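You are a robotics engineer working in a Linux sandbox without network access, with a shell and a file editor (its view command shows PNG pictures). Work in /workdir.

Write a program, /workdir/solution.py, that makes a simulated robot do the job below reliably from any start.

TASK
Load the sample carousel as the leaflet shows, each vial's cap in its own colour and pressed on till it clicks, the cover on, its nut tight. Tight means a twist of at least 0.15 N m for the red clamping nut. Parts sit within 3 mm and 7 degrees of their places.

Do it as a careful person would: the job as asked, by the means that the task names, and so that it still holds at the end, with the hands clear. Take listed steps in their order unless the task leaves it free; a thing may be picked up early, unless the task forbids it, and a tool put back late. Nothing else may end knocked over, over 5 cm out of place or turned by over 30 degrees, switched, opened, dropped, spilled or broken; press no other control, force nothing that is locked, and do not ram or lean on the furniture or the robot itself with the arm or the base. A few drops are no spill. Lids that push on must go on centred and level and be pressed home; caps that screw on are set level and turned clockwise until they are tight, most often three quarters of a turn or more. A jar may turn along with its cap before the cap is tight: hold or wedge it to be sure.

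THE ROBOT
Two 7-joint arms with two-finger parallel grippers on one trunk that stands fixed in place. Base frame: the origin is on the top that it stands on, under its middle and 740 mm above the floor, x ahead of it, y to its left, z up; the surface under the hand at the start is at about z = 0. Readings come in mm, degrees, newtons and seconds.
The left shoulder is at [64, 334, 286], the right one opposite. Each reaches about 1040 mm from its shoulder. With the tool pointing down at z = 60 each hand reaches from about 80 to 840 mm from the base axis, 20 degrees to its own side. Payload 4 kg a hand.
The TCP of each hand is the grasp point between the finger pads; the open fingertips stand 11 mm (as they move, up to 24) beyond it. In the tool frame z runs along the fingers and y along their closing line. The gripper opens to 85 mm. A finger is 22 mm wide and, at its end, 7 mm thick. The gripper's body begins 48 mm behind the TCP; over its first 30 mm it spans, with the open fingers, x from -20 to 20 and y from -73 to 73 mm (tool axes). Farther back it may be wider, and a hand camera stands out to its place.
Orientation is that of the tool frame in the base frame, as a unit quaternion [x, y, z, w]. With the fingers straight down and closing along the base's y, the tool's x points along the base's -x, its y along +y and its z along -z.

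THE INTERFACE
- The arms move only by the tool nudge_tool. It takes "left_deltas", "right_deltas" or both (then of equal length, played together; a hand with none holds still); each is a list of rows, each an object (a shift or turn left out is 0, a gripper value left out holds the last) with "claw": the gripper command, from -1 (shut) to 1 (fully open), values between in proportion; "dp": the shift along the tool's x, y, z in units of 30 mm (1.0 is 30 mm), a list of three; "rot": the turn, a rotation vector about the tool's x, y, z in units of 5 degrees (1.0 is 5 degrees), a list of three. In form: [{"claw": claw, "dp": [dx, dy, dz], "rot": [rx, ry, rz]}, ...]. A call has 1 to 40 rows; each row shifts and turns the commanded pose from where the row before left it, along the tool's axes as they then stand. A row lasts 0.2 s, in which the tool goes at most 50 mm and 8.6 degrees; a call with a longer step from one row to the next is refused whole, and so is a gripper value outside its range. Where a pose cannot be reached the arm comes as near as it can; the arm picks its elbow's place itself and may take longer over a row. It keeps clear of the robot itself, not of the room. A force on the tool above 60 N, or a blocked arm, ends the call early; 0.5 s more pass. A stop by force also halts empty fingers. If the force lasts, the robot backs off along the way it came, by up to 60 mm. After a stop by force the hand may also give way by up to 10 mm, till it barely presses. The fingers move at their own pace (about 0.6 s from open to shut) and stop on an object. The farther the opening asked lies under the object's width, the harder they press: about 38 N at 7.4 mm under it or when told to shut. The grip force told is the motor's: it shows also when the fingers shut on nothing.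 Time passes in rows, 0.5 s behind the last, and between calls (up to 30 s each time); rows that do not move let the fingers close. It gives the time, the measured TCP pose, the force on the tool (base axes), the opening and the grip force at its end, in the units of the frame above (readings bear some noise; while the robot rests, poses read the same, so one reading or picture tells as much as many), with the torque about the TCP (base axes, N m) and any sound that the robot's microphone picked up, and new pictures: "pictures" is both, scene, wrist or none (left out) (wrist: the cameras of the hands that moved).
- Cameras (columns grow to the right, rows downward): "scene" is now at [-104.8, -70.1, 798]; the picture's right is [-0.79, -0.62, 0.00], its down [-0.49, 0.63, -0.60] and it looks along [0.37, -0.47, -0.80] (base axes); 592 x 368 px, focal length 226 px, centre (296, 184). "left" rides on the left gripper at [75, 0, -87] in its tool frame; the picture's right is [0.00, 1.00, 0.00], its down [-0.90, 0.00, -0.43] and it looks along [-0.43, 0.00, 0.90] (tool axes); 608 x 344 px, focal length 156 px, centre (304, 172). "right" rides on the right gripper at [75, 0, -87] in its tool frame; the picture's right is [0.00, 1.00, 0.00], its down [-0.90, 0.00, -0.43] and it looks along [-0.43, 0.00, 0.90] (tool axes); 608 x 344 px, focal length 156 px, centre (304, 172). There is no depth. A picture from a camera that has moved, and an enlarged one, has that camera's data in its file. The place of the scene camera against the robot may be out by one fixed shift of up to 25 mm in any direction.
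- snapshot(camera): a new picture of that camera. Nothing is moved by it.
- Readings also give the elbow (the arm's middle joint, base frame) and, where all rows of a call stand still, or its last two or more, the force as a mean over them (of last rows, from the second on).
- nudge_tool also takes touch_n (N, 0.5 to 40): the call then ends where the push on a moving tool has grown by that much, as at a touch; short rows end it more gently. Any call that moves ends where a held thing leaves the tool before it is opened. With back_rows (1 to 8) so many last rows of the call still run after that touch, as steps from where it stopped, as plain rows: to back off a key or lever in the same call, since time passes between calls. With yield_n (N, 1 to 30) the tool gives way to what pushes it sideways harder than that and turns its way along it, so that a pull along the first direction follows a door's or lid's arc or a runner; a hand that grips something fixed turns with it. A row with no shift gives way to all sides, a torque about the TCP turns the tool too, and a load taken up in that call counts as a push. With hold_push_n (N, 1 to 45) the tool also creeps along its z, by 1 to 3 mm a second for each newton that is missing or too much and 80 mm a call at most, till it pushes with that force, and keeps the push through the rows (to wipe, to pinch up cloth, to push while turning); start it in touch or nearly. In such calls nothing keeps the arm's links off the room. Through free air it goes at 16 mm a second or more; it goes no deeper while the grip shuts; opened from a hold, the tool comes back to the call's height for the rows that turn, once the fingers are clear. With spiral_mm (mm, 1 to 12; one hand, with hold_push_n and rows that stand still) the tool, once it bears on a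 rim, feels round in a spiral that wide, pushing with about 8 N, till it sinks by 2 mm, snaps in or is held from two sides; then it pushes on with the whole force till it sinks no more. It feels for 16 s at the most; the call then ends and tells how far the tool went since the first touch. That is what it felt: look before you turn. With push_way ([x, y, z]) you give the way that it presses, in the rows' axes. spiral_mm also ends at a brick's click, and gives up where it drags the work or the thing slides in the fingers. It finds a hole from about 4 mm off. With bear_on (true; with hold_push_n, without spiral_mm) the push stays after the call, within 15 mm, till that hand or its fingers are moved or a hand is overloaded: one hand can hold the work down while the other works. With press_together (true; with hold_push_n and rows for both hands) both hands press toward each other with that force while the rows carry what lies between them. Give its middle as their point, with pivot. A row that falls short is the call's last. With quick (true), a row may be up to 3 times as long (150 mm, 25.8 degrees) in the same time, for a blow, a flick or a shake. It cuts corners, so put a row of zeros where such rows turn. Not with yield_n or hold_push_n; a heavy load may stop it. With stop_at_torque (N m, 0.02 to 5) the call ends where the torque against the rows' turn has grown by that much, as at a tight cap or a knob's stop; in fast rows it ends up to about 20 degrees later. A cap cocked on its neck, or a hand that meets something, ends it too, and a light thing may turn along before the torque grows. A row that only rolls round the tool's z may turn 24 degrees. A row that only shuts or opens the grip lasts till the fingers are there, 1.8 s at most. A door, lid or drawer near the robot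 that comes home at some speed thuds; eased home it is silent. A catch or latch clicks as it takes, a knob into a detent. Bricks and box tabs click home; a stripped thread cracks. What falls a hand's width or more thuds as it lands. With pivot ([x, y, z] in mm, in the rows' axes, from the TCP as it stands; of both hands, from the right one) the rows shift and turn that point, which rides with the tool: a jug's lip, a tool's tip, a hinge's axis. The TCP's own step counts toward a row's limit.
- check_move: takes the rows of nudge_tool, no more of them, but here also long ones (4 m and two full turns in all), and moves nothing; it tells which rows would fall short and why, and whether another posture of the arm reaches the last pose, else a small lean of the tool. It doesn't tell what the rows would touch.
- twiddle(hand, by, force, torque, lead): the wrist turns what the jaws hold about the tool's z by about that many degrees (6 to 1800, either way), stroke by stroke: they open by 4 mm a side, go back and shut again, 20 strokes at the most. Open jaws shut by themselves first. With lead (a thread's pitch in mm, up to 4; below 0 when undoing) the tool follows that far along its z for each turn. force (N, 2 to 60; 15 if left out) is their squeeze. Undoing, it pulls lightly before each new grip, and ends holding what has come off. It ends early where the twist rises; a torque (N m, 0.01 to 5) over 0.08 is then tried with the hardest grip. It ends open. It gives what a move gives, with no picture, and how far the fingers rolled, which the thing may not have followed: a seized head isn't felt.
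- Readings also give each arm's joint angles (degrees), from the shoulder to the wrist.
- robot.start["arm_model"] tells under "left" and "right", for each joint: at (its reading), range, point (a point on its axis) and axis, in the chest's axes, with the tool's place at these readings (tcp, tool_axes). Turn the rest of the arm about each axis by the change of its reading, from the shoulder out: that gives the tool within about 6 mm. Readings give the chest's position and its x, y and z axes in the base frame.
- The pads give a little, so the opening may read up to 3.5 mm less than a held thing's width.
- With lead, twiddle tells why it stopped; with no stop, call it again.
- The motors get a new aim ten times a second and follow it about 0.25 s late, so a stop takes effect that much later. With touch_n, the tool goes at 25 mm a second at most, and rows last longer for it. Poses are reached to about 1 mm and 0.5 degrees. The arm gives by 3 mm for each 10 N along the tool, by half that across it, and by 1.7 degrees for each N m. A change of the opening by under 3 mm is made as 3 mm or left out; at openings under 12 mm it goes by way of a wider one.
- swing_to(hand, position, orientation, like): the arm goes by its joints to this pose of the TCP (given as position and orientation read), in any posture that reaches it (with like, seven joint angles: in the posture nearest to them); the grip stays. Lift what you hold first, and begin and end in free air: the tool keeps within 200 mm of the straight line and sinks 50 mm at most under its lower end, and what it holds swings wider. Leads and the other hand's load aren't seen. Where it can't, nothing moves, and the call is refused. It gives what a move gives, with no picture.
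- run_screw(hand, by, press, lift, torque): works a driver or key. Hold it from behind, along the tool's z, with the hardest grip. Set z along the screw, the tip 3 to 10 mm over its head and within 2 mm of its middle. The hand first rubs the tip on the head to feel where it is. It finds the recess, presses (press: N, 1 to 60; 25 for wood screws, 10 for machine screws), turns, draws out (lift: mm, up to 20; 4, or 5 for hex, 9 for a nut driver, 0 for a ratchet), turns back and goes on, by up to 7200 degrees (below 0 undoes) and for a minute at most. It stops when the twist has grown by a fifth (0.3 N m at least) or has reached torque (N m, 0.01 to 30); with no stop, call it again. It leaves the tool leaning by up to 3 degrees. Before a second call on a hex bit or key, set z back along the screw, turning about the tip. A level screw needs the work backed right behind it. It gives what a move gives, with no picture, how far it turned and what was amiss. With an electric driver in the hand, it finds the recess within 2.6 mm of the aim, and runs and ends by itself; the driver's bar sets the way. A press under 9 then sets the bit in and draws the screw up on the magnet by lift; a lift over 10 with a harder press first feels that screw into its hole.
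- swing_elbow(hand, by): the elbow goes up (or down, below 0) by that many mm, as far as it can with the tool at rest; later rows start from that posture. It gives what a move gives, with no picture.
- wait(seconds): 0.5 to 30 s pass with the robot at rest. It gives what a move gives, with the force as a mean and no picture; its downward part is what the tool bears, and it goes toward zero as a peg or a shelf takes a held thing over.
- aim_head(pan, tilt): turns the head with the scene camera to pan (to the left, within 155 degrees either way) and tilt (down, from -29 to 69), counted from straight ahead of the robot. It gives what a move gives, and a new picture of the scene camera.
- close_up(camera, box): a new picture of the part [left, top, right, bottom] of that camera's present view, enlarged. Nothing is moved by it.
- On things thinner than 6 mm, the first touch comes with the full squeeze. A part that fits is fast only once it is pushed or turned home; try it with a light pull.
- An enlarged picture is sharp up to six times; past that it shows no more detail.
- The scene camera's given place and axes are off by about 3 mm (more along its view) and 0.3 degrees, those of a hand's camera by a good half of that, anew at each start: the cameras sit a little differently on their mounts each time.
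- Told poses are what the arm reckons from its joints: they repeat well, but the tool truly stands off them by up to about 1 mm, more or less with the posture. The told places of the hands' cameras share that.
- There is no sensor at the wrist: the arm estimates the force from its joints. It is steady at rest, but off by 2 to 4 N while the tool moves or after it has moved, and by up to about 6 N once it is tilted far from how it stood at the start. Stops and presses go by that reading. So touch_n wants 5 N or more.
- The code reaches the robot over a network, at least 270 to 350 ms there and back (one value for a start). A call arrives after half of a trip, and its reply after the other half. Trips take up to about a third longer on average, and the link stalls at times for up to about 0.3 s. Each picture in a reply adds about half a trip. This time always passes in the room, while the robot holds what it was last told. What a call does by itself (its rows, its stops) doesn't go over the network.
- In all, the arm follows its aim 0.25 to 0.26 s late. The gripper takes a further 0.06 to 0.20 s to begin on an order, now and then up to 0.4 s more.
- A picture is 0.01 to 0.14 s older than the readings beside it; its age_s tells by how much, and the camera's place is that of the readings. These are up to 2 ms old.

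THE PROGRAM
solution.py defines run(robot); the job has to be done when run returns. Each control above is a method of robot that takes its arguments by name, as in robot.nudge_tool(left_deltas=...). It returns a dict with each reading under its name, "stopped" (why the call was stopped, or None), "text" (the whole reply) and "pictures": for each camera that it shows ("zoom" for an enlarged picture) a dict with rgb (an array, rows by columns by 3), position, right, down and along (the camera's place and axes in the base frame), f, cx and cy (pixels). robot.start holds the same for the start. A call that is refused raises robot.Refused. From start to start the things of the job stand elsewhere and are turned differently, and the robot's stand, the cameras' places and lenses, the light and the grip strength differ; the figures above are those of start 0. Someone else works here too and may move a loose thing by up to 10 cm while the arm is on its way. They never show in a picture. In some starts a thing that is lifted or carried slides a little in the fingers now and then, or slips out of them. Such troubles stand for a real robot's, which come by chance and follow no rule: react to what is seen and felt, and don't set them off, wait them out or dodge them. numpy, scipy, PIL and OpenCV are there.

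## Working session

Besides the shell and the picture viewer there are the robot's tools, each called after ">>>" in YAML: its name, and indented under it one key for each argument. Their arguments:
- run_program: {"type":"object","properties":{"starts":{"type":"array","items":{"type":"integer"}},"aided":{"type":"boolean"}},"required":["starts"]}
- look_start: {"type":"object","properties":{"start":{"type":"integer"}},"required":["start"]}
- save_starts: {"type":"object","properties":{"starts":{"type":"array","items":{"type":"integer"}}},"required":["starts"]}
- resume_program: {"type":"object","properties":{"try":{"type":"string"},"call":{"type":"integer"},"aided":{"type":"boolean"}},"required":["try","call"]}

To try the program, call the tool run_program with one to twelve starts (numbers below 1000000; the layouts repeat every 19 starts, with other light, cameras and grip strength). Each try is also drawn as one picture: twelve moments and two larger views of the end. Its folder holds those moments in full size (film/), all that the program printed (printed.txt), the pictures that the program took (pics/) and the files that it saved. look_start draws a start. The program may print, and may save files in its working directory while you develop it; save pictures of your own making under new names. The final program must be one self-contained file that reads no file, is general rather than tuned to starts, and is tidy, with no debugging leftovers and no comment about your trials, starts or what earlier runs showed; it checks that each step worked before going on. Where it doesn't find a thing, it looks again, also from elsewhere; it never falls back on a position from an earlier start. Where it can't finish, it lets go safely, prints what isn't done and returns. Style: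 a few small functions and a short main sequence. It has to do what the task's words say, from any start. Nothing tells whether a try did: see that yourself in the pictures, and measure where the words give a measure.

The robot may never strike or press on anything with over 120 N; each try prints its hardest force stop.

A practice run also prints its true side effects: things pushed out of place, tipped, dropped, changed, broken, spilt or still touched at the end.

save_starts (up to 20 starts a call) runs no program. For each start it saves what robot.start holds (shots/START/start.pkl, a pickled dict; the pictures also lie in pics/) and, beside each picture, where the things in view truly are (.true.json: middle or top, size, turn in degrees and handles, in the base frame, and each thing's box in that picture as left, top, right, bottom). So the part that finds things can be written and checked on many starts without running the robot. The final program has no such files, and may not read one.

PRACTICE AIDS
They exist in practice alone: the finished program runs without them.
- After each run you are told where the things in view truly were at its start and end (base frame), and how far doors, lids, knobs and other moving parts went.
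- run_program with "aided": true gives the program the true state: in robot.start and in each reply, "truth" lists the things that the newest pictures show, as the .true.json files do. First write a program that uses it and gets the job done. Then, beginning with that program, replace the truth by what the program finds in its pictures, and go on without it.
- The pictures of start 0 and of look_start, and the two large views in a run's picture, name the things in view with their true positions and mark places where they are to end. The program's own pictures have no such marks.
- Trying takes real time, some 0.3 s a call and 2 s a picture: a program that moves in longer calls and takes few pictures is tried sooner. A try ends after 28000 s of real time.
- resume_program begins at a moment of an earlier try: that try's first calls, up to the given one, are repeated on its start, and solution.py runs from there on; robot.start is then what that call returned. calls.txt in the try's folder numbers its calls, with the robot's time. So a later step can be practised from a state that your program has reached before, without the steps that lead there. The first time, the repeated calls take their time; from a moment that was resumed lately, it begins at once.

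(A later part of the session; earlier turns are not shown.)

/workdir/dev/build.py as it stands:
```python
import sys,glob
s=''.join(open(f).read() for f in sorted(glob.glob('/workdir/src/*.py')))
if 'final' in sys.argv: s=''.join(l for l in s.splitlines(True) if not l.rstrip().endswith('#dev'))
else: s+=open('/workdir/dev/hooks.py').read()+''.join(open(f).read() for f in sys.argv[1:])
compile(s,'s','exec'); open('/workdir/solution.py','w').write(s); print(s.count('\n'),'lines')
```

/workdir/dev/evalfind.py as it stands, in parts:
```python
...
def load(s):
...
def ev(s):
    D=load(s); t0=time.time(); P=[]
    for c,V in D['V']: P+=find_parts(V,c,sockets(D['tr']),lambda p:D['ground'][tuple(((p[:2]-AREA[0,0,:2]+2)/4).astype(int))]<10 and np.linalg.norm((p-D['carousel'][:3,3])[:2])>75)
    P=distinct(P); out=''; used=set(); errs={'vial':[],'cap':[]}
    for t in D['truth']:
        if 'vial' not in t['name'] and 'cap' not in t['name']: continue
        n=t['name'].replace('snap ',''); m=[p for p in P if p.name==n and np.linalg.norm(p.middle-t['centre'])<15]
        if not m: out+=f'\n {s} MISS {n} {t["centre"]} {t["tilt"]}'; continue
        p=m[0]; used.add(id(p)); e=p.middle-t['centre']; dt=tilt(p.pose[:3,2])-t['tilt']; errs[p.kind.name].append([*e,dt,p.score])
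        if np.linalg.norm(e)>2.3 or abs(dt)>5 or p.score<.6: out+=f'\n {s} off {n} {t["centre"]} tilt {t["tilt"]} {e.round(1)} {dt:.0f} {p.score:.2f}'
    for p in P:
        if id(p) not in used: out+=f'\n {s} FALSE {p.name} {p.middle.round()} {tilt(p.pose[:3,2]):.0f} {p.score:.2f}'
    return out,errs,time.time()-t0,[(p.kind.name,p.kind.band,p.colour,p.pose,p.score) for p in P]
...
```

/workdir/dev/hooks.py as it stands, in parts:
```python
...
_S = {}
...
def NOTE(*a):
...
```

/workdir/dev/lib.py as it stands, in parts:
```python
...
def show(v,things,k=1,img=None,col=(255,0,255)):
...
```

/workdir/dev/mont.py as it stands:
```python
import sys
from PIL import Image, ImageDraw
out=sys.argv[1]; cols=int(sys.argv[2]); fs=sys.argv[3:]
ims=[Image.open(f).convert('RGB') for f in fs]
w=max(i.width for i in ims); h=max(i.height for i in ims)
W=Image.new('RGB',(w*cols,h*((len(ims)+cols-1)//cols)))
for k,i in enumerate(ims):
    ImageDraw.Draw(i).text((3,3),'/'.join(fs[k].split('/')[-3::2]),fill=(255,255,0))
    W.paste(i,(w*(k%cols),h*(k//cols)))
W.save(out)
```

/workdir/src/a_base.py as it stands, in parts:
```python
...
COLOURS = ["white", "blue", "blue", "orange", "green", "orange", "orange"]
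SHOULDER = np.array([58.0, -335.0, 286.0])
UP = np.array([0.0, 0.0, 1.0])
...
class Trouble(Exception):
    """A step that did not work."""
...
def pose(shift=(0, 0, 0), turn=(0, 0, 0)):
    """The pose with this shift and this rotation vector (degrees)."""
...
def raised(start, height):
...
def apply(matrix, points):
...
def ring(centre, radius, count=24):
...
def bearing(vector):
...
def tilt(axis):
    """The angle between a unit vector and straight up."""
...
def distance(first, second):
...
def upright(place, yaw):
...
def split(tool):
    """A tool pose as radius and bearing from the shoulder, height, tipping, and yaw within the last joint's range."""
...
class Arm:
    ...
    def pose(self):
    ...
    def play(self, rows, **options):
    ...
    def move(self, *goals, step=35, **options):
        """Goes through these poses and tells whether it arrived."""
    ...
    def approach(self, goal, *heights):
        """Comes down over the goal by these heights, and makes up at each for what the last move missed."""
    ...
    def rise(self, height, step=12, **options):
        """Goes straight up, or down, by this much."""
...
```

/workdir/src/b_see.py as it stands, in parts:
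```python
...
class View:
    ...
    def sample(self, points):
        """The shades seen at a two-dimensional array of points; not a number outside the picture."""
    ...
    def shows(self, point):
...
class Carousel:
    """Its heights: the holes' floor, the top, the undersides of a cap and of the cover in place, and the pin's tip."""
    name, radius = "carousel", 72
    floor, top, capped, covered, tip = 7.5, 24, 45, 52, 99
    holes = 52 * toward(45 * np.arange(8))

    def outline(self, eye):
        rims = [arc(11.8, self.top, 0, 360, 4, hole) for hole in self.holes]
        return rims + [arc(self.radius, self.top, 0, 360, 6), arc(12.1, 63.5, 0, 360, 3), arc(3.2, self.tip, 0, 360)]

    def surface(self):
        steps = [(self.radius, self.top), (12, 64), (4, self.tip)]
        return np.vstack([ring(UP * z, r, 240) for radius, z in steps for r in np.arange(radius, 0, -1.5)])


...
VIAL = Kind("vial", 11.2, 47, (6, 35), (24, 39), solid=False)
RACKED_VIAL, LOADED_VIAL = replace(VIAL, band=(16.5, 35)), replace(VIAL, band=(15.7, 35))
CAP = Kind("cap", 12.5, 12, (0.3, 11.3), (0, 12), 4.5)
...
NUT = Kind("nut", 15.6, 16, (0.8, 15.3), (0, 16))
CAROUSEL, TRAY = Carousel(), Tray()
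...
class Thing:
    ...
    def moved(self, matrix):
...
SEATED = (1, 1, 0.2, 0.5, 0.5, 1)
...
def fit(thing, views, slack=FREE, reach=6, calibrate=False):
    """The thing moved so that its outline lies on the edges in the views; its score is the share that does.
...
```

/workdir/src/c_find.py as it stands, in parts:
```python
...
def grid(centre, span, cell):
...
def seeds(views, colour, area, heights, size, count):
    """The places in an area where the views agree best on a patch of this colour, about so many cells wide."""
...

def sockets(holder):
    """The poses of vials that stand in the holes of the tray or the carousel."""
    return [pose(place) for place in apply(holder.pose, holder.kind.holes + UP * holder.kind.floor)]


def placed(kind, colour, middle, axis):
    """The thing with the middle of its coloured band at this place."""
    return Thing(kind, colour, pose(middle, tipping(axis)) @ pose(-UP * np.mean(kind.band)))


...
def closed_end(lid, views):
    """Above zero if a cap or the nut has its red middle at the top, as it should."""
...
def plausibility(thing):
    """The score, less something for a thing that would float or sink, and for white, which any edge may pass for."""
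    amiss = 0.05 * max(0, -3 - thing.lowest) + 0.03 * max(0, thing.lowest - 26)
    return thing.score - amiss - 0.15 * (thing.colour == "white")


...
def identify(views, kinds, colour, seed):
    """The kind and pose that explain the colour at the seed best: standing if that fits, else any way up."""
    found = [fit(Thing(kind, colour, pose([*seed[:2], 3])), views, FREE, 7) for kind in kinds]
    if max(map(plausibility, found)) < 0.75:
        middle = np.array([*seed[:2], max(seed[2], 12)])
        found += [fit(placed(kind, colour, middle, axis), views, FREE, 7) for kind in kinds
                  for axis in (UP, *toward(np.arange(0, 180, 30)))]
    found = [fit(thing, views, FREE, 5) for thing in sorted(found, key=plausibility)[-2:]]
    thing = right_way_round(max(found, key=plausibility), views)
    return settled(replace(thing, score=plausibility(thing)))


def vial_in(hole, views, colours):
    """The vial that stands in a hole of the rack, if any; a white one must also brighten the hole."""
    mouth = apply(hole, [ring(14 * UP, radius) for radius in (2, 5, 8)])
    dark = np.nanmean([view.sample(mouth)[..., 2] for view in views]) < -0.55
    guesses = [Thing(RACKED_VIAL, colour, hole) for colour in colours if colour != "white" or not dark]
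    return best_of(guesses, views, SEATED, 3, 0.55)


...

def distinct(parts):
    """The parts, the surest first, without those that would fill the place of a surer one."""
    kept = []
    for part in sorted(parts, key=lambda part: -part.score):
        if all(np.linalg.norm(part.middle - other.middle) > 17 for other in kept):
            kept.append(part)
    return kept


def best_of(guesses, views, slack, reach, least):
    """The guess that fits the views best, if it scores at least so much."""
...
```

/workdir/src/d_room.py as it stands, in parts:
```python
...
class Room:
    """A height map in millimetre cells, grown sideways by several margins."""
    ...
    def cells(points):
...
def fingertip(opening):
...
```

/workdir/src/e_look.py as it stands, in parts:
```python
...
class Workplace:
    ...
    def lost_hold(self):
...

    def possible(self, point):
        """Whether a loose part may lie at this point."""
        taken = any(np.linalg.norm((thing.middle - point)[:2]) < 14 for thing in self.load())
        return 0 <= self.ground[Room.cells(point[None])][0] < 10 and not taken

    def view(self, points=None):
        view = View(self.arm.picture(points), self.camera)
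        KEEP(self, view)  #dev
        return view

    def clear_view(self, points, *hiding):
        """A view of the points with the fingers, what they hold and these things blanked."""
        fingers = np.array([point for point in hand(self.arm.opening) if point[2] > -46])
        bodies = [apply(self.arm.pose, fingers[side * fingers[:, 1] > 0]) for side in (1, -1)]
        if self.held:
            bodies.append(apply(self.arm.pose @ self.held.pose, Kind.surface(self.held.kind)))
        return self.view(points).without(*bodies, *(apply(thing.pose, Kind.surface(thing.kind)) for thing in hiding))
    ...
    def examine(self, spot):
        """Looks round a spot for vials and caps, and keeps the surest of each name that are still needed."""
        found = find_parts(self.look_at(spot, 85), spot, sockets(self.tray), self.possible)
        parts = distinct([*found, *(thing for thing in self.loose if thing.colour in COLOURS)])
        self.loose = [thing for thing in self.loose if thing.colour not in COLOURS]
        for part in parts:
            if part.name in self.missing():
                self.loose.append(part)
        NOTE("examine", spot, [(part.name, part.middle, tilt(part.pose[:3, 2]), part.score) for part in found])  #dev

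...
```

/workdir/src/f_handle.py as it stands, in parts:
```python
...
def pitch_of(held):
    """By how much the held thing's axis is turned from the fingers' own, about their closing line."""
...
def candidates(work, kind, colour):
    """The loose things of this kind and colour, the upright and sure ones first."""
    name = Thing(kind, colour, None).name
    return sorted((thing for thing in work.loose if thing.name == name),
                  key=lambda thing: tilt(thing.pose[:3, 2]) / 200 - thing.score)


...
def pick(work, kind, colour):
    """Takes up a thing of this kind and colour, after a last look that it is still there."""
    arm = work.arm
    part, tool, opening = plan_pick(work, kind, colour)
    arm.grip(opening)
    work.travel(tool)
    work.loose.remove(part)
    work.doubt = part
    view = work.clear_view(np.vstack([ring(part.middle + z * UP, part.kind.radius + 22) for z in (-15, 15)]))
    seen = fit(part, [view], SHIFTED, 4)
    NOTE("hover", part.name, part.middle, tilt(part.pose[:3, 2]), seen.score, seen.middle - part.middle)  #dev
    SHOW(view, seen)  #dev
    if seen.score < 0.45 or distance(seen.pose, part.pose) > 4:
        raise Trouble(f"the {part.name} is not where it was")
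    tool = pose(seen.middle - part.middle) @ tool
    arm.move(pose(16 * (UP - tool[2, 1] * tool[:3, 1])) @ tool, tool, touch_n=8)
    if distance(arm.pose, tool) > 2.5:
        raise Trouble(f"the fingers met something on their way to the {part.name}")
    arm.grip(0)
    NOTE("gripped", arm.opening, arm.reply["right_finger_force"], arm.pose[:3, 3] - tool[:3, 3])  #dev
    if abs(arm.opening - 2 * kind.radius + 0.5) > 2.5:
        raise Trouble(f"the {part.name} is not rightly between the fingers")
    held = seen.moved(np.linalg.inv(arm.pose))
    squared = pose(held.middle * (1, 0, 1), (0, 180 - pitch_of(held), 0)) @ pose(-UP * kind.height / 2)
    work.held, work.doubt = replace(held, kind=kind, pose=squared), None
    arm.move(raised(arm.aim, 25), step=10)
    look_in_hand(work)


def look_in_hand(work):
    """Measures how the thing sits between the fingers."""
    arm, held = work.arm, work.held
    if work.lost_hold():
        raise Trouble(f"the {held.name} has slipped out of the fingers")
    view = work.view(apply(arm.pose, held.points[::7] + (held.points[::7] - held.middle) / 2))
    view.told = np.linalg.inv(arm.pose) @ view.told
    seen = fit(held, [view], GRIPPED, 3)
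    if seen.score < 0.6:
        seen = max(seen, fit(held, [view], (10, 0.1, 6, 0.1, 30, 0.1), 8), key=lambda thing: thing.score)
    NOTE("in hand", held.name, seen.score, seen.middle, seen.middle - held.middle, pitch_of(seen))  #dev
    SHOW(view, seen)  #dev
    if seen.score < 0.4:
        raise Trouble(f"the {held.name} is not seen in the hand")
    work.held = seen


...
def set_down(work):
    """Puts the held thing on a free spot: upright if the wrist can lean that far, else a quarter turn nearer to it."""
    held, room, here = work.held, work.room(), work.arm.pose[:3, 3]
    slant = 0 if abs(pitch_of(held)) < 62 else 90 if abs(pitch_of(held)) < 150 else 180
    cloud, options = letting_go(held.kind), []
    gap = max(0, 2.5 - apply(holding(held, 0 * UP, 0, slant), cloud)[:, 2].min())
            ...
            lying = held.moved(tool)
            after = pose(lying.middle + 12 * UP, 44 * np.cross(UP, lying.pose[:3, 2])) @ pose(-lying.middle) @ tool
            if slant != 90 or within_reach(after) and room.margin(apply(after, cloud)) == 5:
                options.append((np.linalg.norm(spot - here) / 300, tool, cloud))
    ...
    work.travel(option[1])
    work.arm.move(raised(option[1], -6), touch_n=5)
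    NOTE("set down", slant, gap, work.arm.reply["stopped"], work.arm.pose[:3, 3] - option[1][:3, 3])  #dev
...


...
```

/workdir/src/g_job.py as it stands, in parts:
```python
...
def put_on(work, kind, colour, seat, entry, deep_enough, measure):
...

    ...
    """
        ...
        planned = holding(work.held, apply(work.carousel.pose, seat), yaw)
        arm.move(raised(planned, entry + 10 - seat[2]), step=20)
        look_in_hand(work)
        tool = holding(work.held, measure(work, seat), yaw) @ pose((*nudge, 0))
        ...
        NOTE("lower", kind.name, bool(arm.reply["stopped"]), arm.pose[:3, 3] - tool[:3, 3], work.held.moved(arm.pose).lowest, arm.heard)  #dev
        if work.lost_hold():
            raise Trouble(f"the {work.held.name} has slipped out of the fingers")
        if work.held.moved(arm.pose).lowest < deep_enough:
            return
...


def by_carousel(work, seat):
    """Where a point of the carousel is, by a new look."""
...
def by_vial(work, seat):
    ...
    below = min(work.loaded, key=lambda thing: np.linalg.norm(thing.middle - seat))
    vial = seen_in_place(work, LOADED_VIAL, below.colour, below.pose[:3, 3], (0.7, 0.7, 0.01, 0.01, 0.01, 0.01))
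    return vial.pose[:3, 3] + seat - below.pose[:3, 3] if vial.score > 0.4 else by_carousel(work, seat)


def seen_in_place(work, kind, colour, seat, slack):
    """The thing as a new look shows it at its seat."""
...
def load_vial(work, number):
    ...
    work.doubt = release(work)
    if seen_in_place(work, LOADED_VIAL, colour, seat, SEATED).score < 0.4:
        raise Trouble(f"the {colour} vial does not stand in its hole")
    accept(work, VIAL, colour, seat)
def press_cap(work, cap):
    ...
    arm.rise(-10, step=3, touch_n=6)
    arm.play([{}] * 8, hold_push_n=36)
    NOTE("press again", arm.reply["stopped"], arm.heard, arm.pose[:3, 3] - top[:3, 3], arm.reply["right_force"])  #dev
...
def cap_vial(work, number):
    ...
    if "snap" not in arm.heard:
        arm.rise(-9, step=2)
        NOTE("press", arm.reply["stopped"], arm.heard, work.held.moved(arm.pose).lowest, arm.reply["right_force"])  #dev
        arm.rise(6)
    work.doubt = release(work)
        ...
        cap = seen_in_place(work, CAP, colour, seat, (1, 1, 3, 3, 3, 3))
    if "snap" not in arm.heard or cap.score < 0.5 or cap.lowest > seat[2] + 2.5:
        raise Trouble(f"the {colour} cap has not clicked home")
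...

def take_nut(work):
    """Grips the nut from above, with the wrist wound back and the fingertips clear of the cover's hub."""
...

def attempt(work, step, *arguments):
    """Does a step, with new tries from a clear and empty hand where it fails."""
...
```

```bash
cd /workdir && cat > dev/ed.py <<'EOF'
def sub(f,a,b,n=1):
    f='/workdir/'+(f if '/' in f else 'src/'+{'a':'a_base','b':'b_see','c':'c_find','d':'d_room','e':'e_look','f':'f_handle','g':'g_job'}[f]+'.py')
    s=open(f).read(); assert s.count(a)>=1,(f,a); open(f,'w').write(s.replace(a,b,n))
def block(f,a,b,new):
    f='/workdir/src/'+{'a':'a_base','b':'b_see','c':'c_find','d':'d_room','e':'e_look','f':'f_handle','g':'g_job'}[f]+'.py'
    s=open(f).read(); i=s.index(a); j=s.index(b,i+1) if b else len(s); open(f,'w').write(s[:i]+new+s[j:])
EOF
python - <<'EOF'
exec(open('/workdir/dev/ed.py').read())
sub('b','RACKED_VIAL, LOADED_VIAL = replace(VIAL, band=(16.5, 35)), replace(VIAL, band=(15.7, 35))','SUNK_VIAL = replace(VIAL, band=(15.4, 35))')
sub('c','RACKED_VIAL','SUNK_VIAL'); sub('g','LOADED_VIAL','SUNK_VIAL',9)
sub('c','0.15 * (thing.colour == "white")','0.2 * (thing.colour == "white")')
sub('c','if max(map(plausibility, found)) < 0.75:','if max(map(plausibility, found)) < 0.72:')
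block('c','def vial_in(','def distinct','''def part_in(socket, views):
    """The vial that stands in a hole or the cap that lies on a vial, if any."""
    if socket[2, 3] > VIAL.height / 2:
        cap = best_of([Thing(CAP, colour, socket) for colour in set(COLOURS)], views, (3, 3, 3, 12, 12, 12), 4, 0.6)
        return cap if cap and closed_end(cap, views) > 0 else None
    mouth = apply(socket, [ring(14 * UP, radius) for radius in (2, 5, 8)])
    dark = np.nanmean([view.sample(mouth)[..., 2] for view in views]) < -0.55
    colours = set(COLOURS) - {"white"} if dark else set(COLOURS)
    return best_of([Thing(SUNK_VIAL, colour, socket) for colour in colours], views, SEATED, 3, 0.5)


def find_parts(views, centre, sockets, possible):
    """The vials and caps round the centre, in sockets or at places that are possible, which all the views show."""
    def in_sight(point):
        return np.linalg.norm((point - centre)[:2]) < 100 and all(view.shows(point) for view in views)

    found = [part for socket in sockets if in_sight(socket[:3, 3]) and (part := part_in(socket, views))]
    for colour in dict.fromkeys(COLOURS):
        for seed in seeds(views, colour, grid(centre, 100, 2), range(3, 40, 4), 10, 8):
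            new = all(part.score < 0.6 or np.linalg.norm((part.middle - seed)[:2]) > 18 for part in found)
            if new and in_sight(seed) and possible(seed):
                found.append(identify(views, (CAP, VIAL), colour, seed))
    return distinct(part for part in found if part.score > 0.5 and in_sight(part.middle) and possible(part.middle))


''')
block('c','def sockets(','def placed','')
block('e','    def possible(','    def view','''    def possible(self, point):
        """Whether a loose part may lie at this point."""
        near = min(np.linalg.norm(point - thing.pose[:3, 3]) for thing in (self.tray, self.carousel)) < 430
        taken = any(np.linalg.norm((thing.middle - point)[:2]) < 14 and point[2] < thing.middle[2] + 15
                    for thing in self.load())
        return near and not taken and 0 <= self.ground[Room.cells(point[None])][0] < 10

    def sockets(self):
        """The poses of vials in the holes of the rack and in the carousel's free ones, and of caps on bare vials."""
        places = list(apply(self.tray.pose, TRAY.holes + TRAY.floor * UP))
        for hole in apply(self.carousel.pose, CAROUSEL.holes):
            count = sum(np.linalg.norm((thing.middle - hole)[:2]) < 5 for thing in self.load())
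            places += [hole + z * UP for z in (CAROUSEL.floor, CAROUSEL.capped + 3)[count:count + 1]]
        return [pose(place) for place in places]

''')
sub('e','sockets(self.tray)','self.sockets()')
sub('f','''    return sorted((thing for thing in work.loose if thing.name == name),
                  key=lambda thing: tilt(thing.pose[:3, 2]) / 200 - thing.score)''','''
    def rank(thing):
        return distance(thing.pose, work.carousel.pose) > 85, tilt(thing.pose[:3, 2]) / 200 - thing.score

    return sorted((thing for thing in work.loose if thing.name == name), key=rank)''')
sub('f','colour, the upright and sure ones first."""','colour: first any on the carousel, then the upright and sure ones."""')
sub('f','seen.score < 0.45 or','seen.score < 0.3 or')
sub('f','''        seen = max(seen, fit(held, [view], (10, 0.1, 6, 0.1, 30, 0.1), 8), key=lambda thing: thing.score)
''','''        slides = [pose(held.middle + (0, 0, z), (0, turn, 0)) @ pose(-held.middle)
                  for z, turn in product((-16, -8, 0, 8), (-25, 0, 25))]
        seen = best_of([seen, *map(held.moved, slides)], [view], (8, 0.1, 4, 0.1, 20, 0.1), 6, 0)
''')
sub('f','''            after = pose(lying.middle + 12 * UP, 44 * np.cross(UP, lying.pose[:3, 2])) @ pose(-lying.middle) @ tool
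''','''            leaning = (abs(pitch_of(held)) - 46) * np.cross(UP, lying.pose[:3, 2])
            after = pose(lying.middle + 12 * UP, leaning) @ pose(-lying.middle) @ tool
''')
sub('f','raised(option[1], -6), touch_n=5','raised(option[1], -30), touch_n=5')
sub('g','''        arm.move(raised(planned, entry + 10 - seat[2]), step=20)
''','''        arm.move(raised(planned, entry + 10 - seat[2]), step=20, touch_n=6)
''')
sub('g','''        if work.lost_hold():
            raise Trouble(f"the {work.held.name} has slipped out of the fingers")
''','''        if kind is CAP and work.held.moved(arm.pose).lowest > deep_enough:
            arm.play([{}] * 3, hold_push_n=10, spiral_mm=3, push_way=(-arm.pose[2, :3]).tolist())
            NOTE("spiral", arm.pose[:3, 3] - tool[:3, 3], work.held.moved(arm.pose).lowest, arm.heard, arm.reply["right_force"], arm.reply["text"][:330].replace("\\n", " "))  #dev
        if work.lost_hold():
            raise Trouble(f"the {work.held.name} has slipped out of the fingers")
''')
sub('g','seat, SEATED).score < 0.4:\n        raise Trouble(f"the {colour} vial','seat, SEATED).score < 0.25:\n        raise Trouble(f"the {colour} vial')
sub('g','arm.rise(-9, step=2)','arm.rise(-14, step=3)')
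sub('g','arm.rise(6)','arm.rise(7)')
sub('g','hold_push_n=36','hold_push_n=30')
sub('g','if "snap" not in arm.heard or cap.score < 0.5 or cap.lowest > seat[2] + 2.5:','if "snap" not in arm.heard or cap.score < 0.3:')
block('g','def take_nut','def attempt','''def look_at_nut(work):
    """Opens the fingers, goes over the nut with the wrist wound back, and returns the nut as seen from there."""
    middle = work.carousel.pose[:3, 3]
    work.arm.grip(46)
    work.arm.rise(max(0, 147 - work.arm.aim[2, 3]))
    work.arm.move(upright(middle + 147 * UP, bearing(middle - SHOULDER) + 300))
    by_carousel(work, 0 * UP)
    nut = seen_in_place(work, NUT, "red", CAROUSEL.clamped * UP, (0.7, 0.7, 6, 1, 1, 1))
    if nut.score < 0.5:
        raise Trouble("the nut is not on the pin")
    return nut


def turn_nut(work):
    """Turns the nut by one stroke, pressing it so that the carousel stays put, and tells whether it has got tight."""
    arm, twists = work.arm, []
    grip = work.carousel.pose[:3, 3] + (CAROUSEL.clamped + 1 + fingertip(31)) * UP
    arm.approach(upright(grip, split(arm.aim)[6]), 6, 2, 0)
    arm.grip(0)
    if abs(arm.opening - 2 * NUT.radius) > 2:
        raise Trouble("the nut is not rightly between the fingers")
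    start = split(arm.pose)[6]  #dev
    arm.play([{}] * 3 + [{"rot": [0, 0, 2]}] * 24, hold_push_n=11, stop_at_torque=0.25)
    NOTE("stroke", start - split(arm.pose)[6], bool(arm.reply["stopped"]), arm.pose[:3, 3] - grip)  #dev
    for _ in range(10 if arm.reply["stopped"] else 0):
        arm.play([{"rot": [0, 0, 0.5]}], hold_push_n=11)
        twists.append(arm.reply["right_ft_torque"][2])
    NOTE("   feel", twists, np.mean(twists or [0]), arm.pose[2, 3] - grip[2])  #dev
    arm.rise(3)
    return np.mean(twists or [0]) > 0.2


def tighten_nut(work):
    look_at_nut(work)
    for _ in range(16):
        tight = turn_nut(work)
        if look_at_nut(work).lowest < CAROUSEL.clamped + 2.5 and tight:
            return
    raise Trouble("the nut does not get tight")


''')
sub('b','''    """Its heights: the holes' floor, the top, the undersides of a cap and of the cover in place, and the pin's tip."""
    name, radius = "carousel", 72
    floor, top, capped, covered, tip = 7.5, 24, 45, 52, 99
''','''    """Its heights: the holes' floor, the top, the undersides of a cap, the cover and the nut, and the pin's tip."""
    name, radius = "carousel", 72
    floor, top, capped, covered, clamped, tip = 7.5, 24, 45, 52, 90.3, 99
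''')
sub('dev/evalfind.py',"sockets(D['tr'])","[pose(p) for p in apply(D['tr'].pose,TRAY.holes+6*UP)]")
EOF
cat > /tmp/t.py <<'EOF'

_off=[(1.5,0),(-1.5,0),(0,1.5),(0,-1.5),(2,2),(-2,1),(1,-1)]
def _n(tool):
    w=_S['work']
    if w.held.kind is CAP:
        k=len(w.loaded)-7
        if _S.get('k')!=k: _S['k']=k; tool[:]=tool@pose((*_off[k],0)); NOTE('OFFSET',_off[k])
_S['nudge']=_n
EOF
python dev/build.py /tmp/t.py; OMP_NUM_THREADS=1 python dev/evalfind.py
```

```text
1377 lines
53 off white cap [374.0, -484.0, 12.0] tilt 0 [-0.5 -0.1 -0.1] 5 0.76
 53 FALSE orange vial [ 439. -481.   29.] 0 0.51
2 lines; time 28.0
vial 56 median [-0.2   0.13 -0.56  0.09  0.76] mad*1.5 [0.48 0.44 0.04 0.14 0.07]
cap 56 median [-0.11  0.    0.    0.    0.98] mad*1.5 [0.45 0.32 0.   0.   0.01]
```

>>> run_program:
  starts: [7,5]

```text
start 7: the program ran to its end; ended at 2074 s after 1037 calls; force stops 0; side effects: none; picture: runs/023_start7/film.png
truly, at the start (base frame, mm): sample carousel middle [531.0, -600.0, 50.0], turned -47.0 degrees; white vial middle [377.0, -419.0, 30.0], turned -45.0 degrees; blue vial middle [378.0, -356.0, 30.0], turned -45.0 degrees; blue vial middle [408.0, -450.0, 30.0], turned -45.0 degrees; orange vial middle [354.0, -319.0, 24.0], turned 104.0 degrees; green vial middle [472.0, -449.0, 30.0], turned -45.0 degrees; orange vial middle [275.0, -371.0, 24.0], turned 81.0 degrees; orange vial middle [441.0, -418.0, 30.0], turned -45.0 degrees; carousel cover middle [679.0, -739.0, 23.0], turned 146.0 degrees; white snap cap middle [374.0, -484.0, 12.0], turned 135.0 degrees; blue snap cap middle [374.0, -596.0, 6.0], turned -106.0 degrees; blue snap cap middle [343.0, -453.0, 12.0], turned 135.0 degrees; orange snap cap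 middle [343.0, -515.0, 12.0], turned 135.0 degrees; green snap cap middle [253.0, -443.0, 10.0], turned 1.0 degrees; orange snap cap middle [312.0, -422.0, 12.0], turned 135.0 degrees; orange snap cap middle [405.0, -515.0, 12.0], turned 135.0 degrees
truly, at the end (base frame, mm): sample carousel middle [531.0, -601.0, 50.0], turned -47.0 degrees; white vial middle [497.0, -632.0, 31.0], turned 12.0 degrees; blue vial middle [533.0, -649.0, 31.0], turned 101.0 degrees; blue vial middle [570.0, -635.0, 31.0], turned 133.0 degrees; orange vial middle [475.0, -800.0, 11.0], turned -75.0 degrees; green vial middle [573.0, -561.0, 31.0], turned -125.0 degrees; orange vial middle [587.0, -599.0, 31.0], turned -44.0 degrees; orange vial middle [537.0, -545.0, 31.0], turned -81.0 degrees; carousel cover middle [679.0, -739.0, 23.0], turned 146.0 degrees; white snap cap middle [497.0, -632.0, 51.0], turned 126.0 degrees; blue snap cap middle [570.0, -635.0, 51.0], turned 49.0 degrees; blue snap cap middle [533.0, -649.0, 51.0], turned 23.0 degrees; orange snap cap middle [587.0, -599.0, 51.0], turned -39.0 degrees; green snap cap middle [573.0, -561.0, 51.0], turned -21.0 degrees; orange snap cap middle [537.0, -545.0, 51.0], turned 18.0 degrees; orange snap cap middle [500.0, -559.0, 31.0], turned 65.0 degrees
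Trouble: the blue cap has not clicked home.
Trouble: the blue cap is not rightly between the fingers.
Trouble: the blue cap does not go into its place.
Trouble: the orange cap has not clicked home.
Trouble: the orange cap has not clicked home.
Trouble: the orange cap was not found.
Trouble: the orange cap was not found.
Trouble: the orange cap was not found.
Not done: orange cap onto vial 7; cover onto the post; nut onto the pin; nut tight

start 5: the program ran to its end; ended at 1140 s after 617 calls; force stops 0; side effects: none; picture: runs/023_start5/film.png
truly, at the start (base frame, mm): sample carousel middle [512.0, -629.0, 50.0], turned 36.0 degrees; white vial middle [255.0, -406.0, 24.0], turned 54.0 degrees; blue vial middle [378.0, -356.0, 30.0], turned -45.0 degrees; blue vial middle [408.0, -450.0, 30.0], turned -45.0 degrees; orange vial middle [346.0, -388.0, 30.0], turned -45.0 degrees; green vial middle [516.0, -410.0, 11.0], turned -48.0 degrees; orange vial middle [302.0, -359.0, 24.0], turned -38.0 degrees; orange vial middle [441.0, -418.0, 30.0], turned -45.0 degrees; carousel cover middle [670.0, -761.0, 23.0], turned 124.0 degrees; white snap cap middle [374.0, -484.0, 12.0], turned 135.0 degrees; blue snap cap middle [256.0, -467.0, 10.0], turned 105.0 degrees; blue snap cap middle [356.0, -294.0, 6.0], turned 87.0 degrees; orange snap cap middle [343.0, -515.0, 12.0], turned 135.0 degrees; green snap cap middle [365.0, -559.0, 12.0], turned 73.0 degrees; orange snap cap middle [312.0, -422.0, 12.0], turned 135.0 degrees; orange snap cap middle [405.0, -515.0, 12.0], turned 135.0 degrees
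truly, at the end (base frame, mm): sample carousel middle [515.0, -629.0, 50.0], turned 36.0 degrees; white vial middle [542.0, -666.0, 31.0], turned -171.0 degrees; blue vial middle [562.0, -632.0, 31.0], turned 152.0 degrees; blue vial middle [553.0, -594.0, 31.0], turned -167.0 degrees; orange vial middle [469.0, -656.0, 31.0], turned 37.0 degrees; green vial middle [480.0, -583.0, 31.0], turned 12.0 degrees; orange vial middle [519.0, -573.0, 31.0], turned -103.0 degrees; orange vial middle [459.0, -617.0, 31.0], turned -7.0 degrees; carousel cover middle [511.0, -625.0, 69.0], turned 125.0 degrees; white snap cap middle [542.0, -666.0, 51.0], turned -119.0 degrees; blue snap cap middle [553.0, -594.0, 51.0], turned -25.0 degrees; blue snap cap middle [562.0, -632.0, 51.0], turned -65.0 degrees; orange snap cap middle [519.0, -573.0, 51.0], turned 162.0 degrees; green snap cap middle [480.0, -583.0, 51.0], turned -146.0 degrees; orange snap cap middle [469.0, -656.0, 51.0], turned 150.0 degrees; orange snap cap middle [459.0, -617.0, 51.0], turned 117.0 degrees
```

```bash
cd /workdir/runs && for s in 5 7; do echo "== $s"; grep -E "OFFSET|lower cap|spiral|press|in place .*cap|TROUBLE|stroke|feel|set down" 023_start$s/log.txt | awk '{$1="";print}' | sed 's/time_s.*//' | cut -c1-250 | head -75; done
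```

```text
== 5
 c152 set down 90 0 stopped in row 3 (right hand): the force on the tool changed by as much as was asked; the commanded pose now lies on the row's line, as far along as the tool got (-0.1 -0.2 -1.1)
 c167 set down 0 14.65 stopped in row 4 (right hand): the force on the tool changed by as much as was asked; the commanded pose now lies on the row's line, as far along as the tool got (0.7 0.3 -15.3)
 c258 OFFSET [1.50 0]
 c261 lower cap True (0.8 -0.3 2.3) 47.22
 c262 press None snap 45.37 [-4.00 1.10 21.40]
 c266 in place white cap 0.92 (-0.5 0.3 1.4) 0.56
 c282 OFFSET [-1.50 0]
 c285 lower cap True (-0.3 -0.4 7.2) 52.12
 c286 spiral (-0.2 -0.2 1.3) 46.29 [-0.60 0.20 1.50] 
 c287 press None snap 44.37 [-6.60 4.10 21.00]
 c291 in place blue cap 0.96 (-0.5 -0.4 0.5) 1.23
 c307 OFFSET [0 1.50]
 c310 lower cap True (0.1 1.1 0.8) 45.74
 c311 press None snap 43.47 [-1.90 3.50 20.40]
 c315 in place blue cap 0.85 (0.2 -0.0 -0.5) 0.42
 c331 OFFSET [0 -1.50]
 c334 lower cap True (-0.1 -0.5 7.7) 52.63
 c335 spiral (-0.0 -0.7 1.3) 46.28 [-1.30 0.30 0.80] 
 c336 press None snap 44.68 [-7.00 3.00 22.00]
 c340 in place orange cap 0.93 (0.2 0.5 0.3) 1.56
 c356 OFFSET [2 2]
 c359 lower cap True (0.3 -0.9 9.0) 53.87
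 c360 spiral (0.1 -1.4 2.1) 46.98 [2.40 -0.50 6.90] 
 c361 press None snap 42.42 [-1.00 2.00 23.60]
 c365 in place green cap 0.95 (-0.7 -1.0 1.3) 0.75
 c381 OFFSET [-2 1]
 c384 lower cap True (0.6 0.9 7.2) 52.21
 c385 spiral (0.8 1.5 1.1) 46.08 [0.60 0.30 1.40] 
 c386 press None snap 43.99 [-3.60 3.50 23.80]
 c390 in place orange cap 0.93 (-0.1 0.1 0.4) 1.33
 c406 OFFSET [1 -1]
 c409 lower cap True (0.2 -0.5 7.7) 52.57
 c410 spiral (-1.2 0.1 1.6) 46.41 [2.90 -1.00 6.40] 
 c411 press None snap 41.79 [0.80 -0.50 24.00]
 c415 in place orange cap 0.96 (0.5 0.3 0.3) 0.50
 c501 stroke 239.59 False (-0.1 -0.4 -0.3)
 c501 feel [] 0.00 -0.33
 c512 stroke 239.52 False (1.7 0.9 -0.2)
 c512 feel [] 0.00 -0.23
 c523 stroke 239.68 False (0.7 0.5 -1.2)
 c523 feel [] 0.00 -1.23
 c534 stroke 240.17 False (1.1 0.7 -0.4)
 c534 feel [] 0.00 -0.43
 c545 stroke 239.54 False (0.6 0.1 -0.8)
 c545 feel [] 0.00 -0.83
 c556 stroke 239.59 False (1.2 0.4 -0.8)
 c556 feel [] 0.00 -0.83
 c567 stroke 239.86 False (0.9 0.0 -0.7)
 c567 feel [] 0.00 -0.73
 c578 stroke 240.22 False (0.5 0.2 -0.6)
 c578 feel [] 0.00 -0.63
 c589 stroke 239.49 False (1.3 0.8 -0.1)
 c589 feel [] 0.00 -0.13
 c600 stroke 17.77 True (0.1 -0.4 0.3)
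 c610 feel [0.21 0.28 0.43 0.40 0.53 0.39 0.54 0.55 0.23 0.40] 0.40 -0.43
== 7
 c222 OFFSET [1.50 0]
 c225 lower cap True (0.9 -0.4 8.7) 53.55
 c226 spiral (-0.9 -0.5 2.7) 47.52 [2.90 -1.40 5.60] 
 c227 press None snap 45.88 [-3.30 1.80 25.30]
 c231 in place white cap 0.91 (-0.8 0.4 2.0) 0.75
 c247 OFFSET [-1.50 0]
 c250 lower cap True (-0.2 -0.1 6.3) 51.22
 c251 spiral (2.3 -1.1 2.8) 47.74 [-4.20 -0.20 6.80] 
 c252 press None 39.23 [-3.80 1.50 15.50]
 c256 in place blue cap 0.99 (0.1 0.2 3.8) 14.89
 c256 TROUBLE the blue cap has not clicked home
 c326 lower cap True (0.6 -0.1 7.9) 52.84
 c327 spiral (-0.3 -1.7 1.5) 46.43 [2.60 2.70 5.00] 
 c328 press None snap 38.39 [0.90 3.70 16.80]
 c332 in place blue cap 0.82 (0.1 0.0 1.0) 0.71
 c339 TROUBLE the blue cap is not rightly between the fingers
 c407 OFFSET [0 1.50]
 c442 TROUBLE the blue cap does not go into its place
 c446 set down 0 0.36 stopped in row 4 (right hand): the force on the tool changed by as much as was asked; the commanded pose now lies on the row's line, as far along as the tool got (0.5 -0.1 -0.8)
 c467 lower cap True (0.8 -0.5 7.9) 52.83
 c468 spiral (-1.2 -0.7 0.4) 45.26 [3.30 1.10 5.60] 
 c469 press None snap 38.06 [-0.80 2.60 17.30]
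 c473 in place blue cap 0.91 (0.1 -0.3 0.6) 0.62
 c489 OFFSET [0 -1.50]
 c492 lower cap True (0.4 0.4 7.1) 52.07
 c493 spiral (-0.4 1.1 0.5) 45.48 [-1.00 0.80 -0.90] 
 c494 press None snap 43.26 [-6.50 3.90 18.50]
 c498 in place orange cap 0.87 (0.5 0.0 0.8) 1.80
 c514 OFFSET [2 2]
 c517 lower cap True (0.4 -0.5 9.9) 53.99
 c518 spiral (0.2 2.2 3.0) 47.06 [-0.70 0.70 0.70] 
 c519 press None snap 42.56 [-0.90 -0.10 17.00]
 c523 in place green cap 0.94 (-0.1 -0.5 0.3) 0.21
 c539 OFFSET [-2 1]
 c542 lower cap True (1.1 -0.1 6.5) 51.48
 c543 spiral (-0.2 -1.1 0.4) 45.35 [1.80 0.20 6.30] 
 c544 press None snap 35.68 [0.20 -1.40 16.80]
 c548 in place orange cap 0.93 (0.4 -0.3 1.0) 1.74
 c564 OFFSET [1 -1]
 c567 lower cap True (0.7 0.1 8.7) 53.62
 c568 spiral (1.0 -1.6 1.8) 46.65 [0.60 1.80 6.70] 
 c569 press None 39.75 [0.10 1.30 21.20]
 c573 in place orange cap 0.75 (-0.7 0.7 3.7) 10.90
 c573 TROUBLE the orange cap has not clicked home
 c621 lower cap False (0.0 -0.3 -6.2) 38.81
 c622 press None 25.69 [-0.30 -0.10 -1.70]
 c626 in place orange cap 0.23 (-0.3 1.4 -5.8) 0.61
 c626 TROUBLE the orange cap has not clicked home
 c826 TROUBLE the orange cap was not found
 c927 TROUBLE the orange cap was not found
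 c1036 TROUBLE the orange cap was not found
```

```bash
cd /workdir/runs && awk '/c256 TROUBLE/{p=1} /c414/{p=0} p' 023_start7/log.txt | awk '{$1="";print}' | cut -c1-210 | grep -v choose | head -48
```

```text
 c256 TROUBLE the blue cap has not clicked home
 c256 ===== cap_vial 1
 c278 search cap (535.3 -596.9) 0.98 (377.7 -450.4) 0.69
 c284 examine (538.0 -653.4 0.0) [[blue cap (533.4 -650.3 56.3) 17.09 0.84]]
 c290 examine (377.7 -382.5 -0.0) [[orange cap (311.5 -422.7 11.6) 4.89 0.91]]
 c296 examine (445.6 -450.5 -0.0) [[orange cap (405.2 -516.2 11.7) 4.62 0.92]]
 c302 examine (377.7 -518.3 0.0) [[blue cap (373.9 -597.0 6.0) 0.00 0.96] [orange cap (342.7 -516.3 12.0) 0.00 0.95] [orange cap (405.2 -516.2 12.0) 0.00 0.93]]
 c308 examine (309.8 -450.4 0.0) [[green cap (252.2 -443.9 9.2) 22.98 1.00] [orange cap (342.8 -516.3 12.0) 0.00 0.96] [orange cap (311.8 -422.7 12.0) 0.00 0.92]]
 c312 hover blue cap (533.4 -650.3 56.3) 17.09 0.94 (0.1 0.1 0.0)
 c314 gripped 25.10 24.60 (-0.3 0.0 -0.5)
 c316 in hand blue cap 0.71 (0.3 0.0 18.4) (-0.0 0.0 0.4) 1.67
 c320 track 0.96 (0.1 -0.3) -0.02
 c322 in hand blue cap 0.67 (0.4 0.0 18.6) (0.2 0.0 0.2) 2.04
 c323 in place blue vial 0.40 (-0.5 -0.2 -0.0) 0.00
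 c325 above (-0.3 -0.8)
 c326 lower cap True (0.6 -0.1 7.9) 52.84
 c327 spiral (-0.3 -1.7 1.5) 46.43 [2.60 2.70 5.00] time_s: 639.5 left_position: [369.5, 80.5, 402.2] left_orientation: [0.0, 1.0, 0.0, 0.0] left_force: [1.1, 0.1, 0.1] left_mean force: [1.19, 0.11, 0.19] left_
 c328 press None snap 38.39 [0.90 3.70 16.80]
 c332 in place blue cap 0.82 (0.1 0.0 1.0) 0.71
 c332 ===== cap_vial 2
 c337 hover blue cap (373.9 -597.0 6.0) 0.00 0.95 (0.3 0.7 0.0)
 c339 gripped 0.00 19.50 (-0.4 0.5 -0.4)
 c339 TROUBLE the blue cap is not rightly between the fingers
 c339 ===== cap_vial 2
 c362 search cap (535.3 -597.1) 0.96 (378.0 -450.7) 0.67
 c368 examine (373.9 -597.0 0.0) [[blue cap (295.8 -595.5 6.0) 0.00 0.97] [orange cap (405.2 -515.9 12.0) 0.00 0.92] [orange cap (343.0 -516.0 11.3) 5.99 0.89]]
 c374 examine (378.2 -382.8 0.0) [[orange cap (311.5 -422.6 11.4) 5.28 0.90]]
 c380 examine (445.9 -450.8 0.0) [[orange cap (405.2 -516.0 11.9) 4.77 0.92]]
 c386 examine (377.9 -518.5 0.0) [[orange cap (342.7 -516.4 12.0) 0.00 0.96] [orange cap (405.2 -516.3 12.0) 0.00 0.92]]
 c391 arm (-39.6 71.2 -108.0 113.6 65.3 98.1 81.1) [] None None
 c392 examine (310.1 -450.5 0.0) [[green cap (252.2 -443.9 9.2) 23.28 1.00] [orange cap (342.8 -516.1 12.0) 0.00 0.98] [orange cap (311.8 -422.7 12.0) 0.00 0.94]]
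 c394 arm (-39.6 71.2 -108.0 113.6 65.3 98.0 81.1) [] None None
 c396 hover blue cap (295.8 -595.5 6.0) 0.00 1.00 (0.2 0.4 0.0)
 c398 gripped 25.10 24.90 (-0.4 0.3 -0.1)
 c400 in hand blue cap 0.76 (5.8 0.0 20.9) (0.7 0.0 -0.5) -11.29
 c404 track 0.90 (-0.3 0.0) 0.88
 c406 in hand blue cap 0.57 (7.8 0.0 23.7) (2.0 -0.0 2.8) 4.43
 c407 in place blue vial 0.49 (0.2 -0.2 0.0) 0.00
 c407 OFFSET [0 1.50]
 c411 track 1.00 (0.5 -0.1) -0.72
 c413 in hand blue cap 0.95 (5.0 0.0 21.9) (-2.8 0.0 -1.8) -11.50
```

```bash
cd /workdir/runs/023_start7 && python ../../dev/mont.py /workdir/pics/m.png 3 fit0400.jpg fit0406.jpg fit0413.jpg fit0407.jpg fit0322.jpg fit0323.jpg; awk '/c413 in hand/{p=1} /c442/{p=0} p' log.txt | grep "in hand" | cut -c1-100
```

```text
814s c413 in hand blue cap 0.95 (5.0 0.0 21.9) (-2.8 0.0 -1.8) -11.50
824s c420 in hand blue cap 0.57 (7.4 0.0 23.1) (2.4 0.0 1.2) 9.41
833s c427 in hand blue cap 0.95 (5.2 0.0 21.4) (-2.2 -0.0 -1.7) -11.42
843s c434 in hand blue cap 0.55 (7.7 0.0 23.4) (2.5 0.0 2.0) 4.36
853s c441 in hand blue cap 0.96 (5.3 0.1 21.7) (-2.4 0.0 -1.7) -11.67
```

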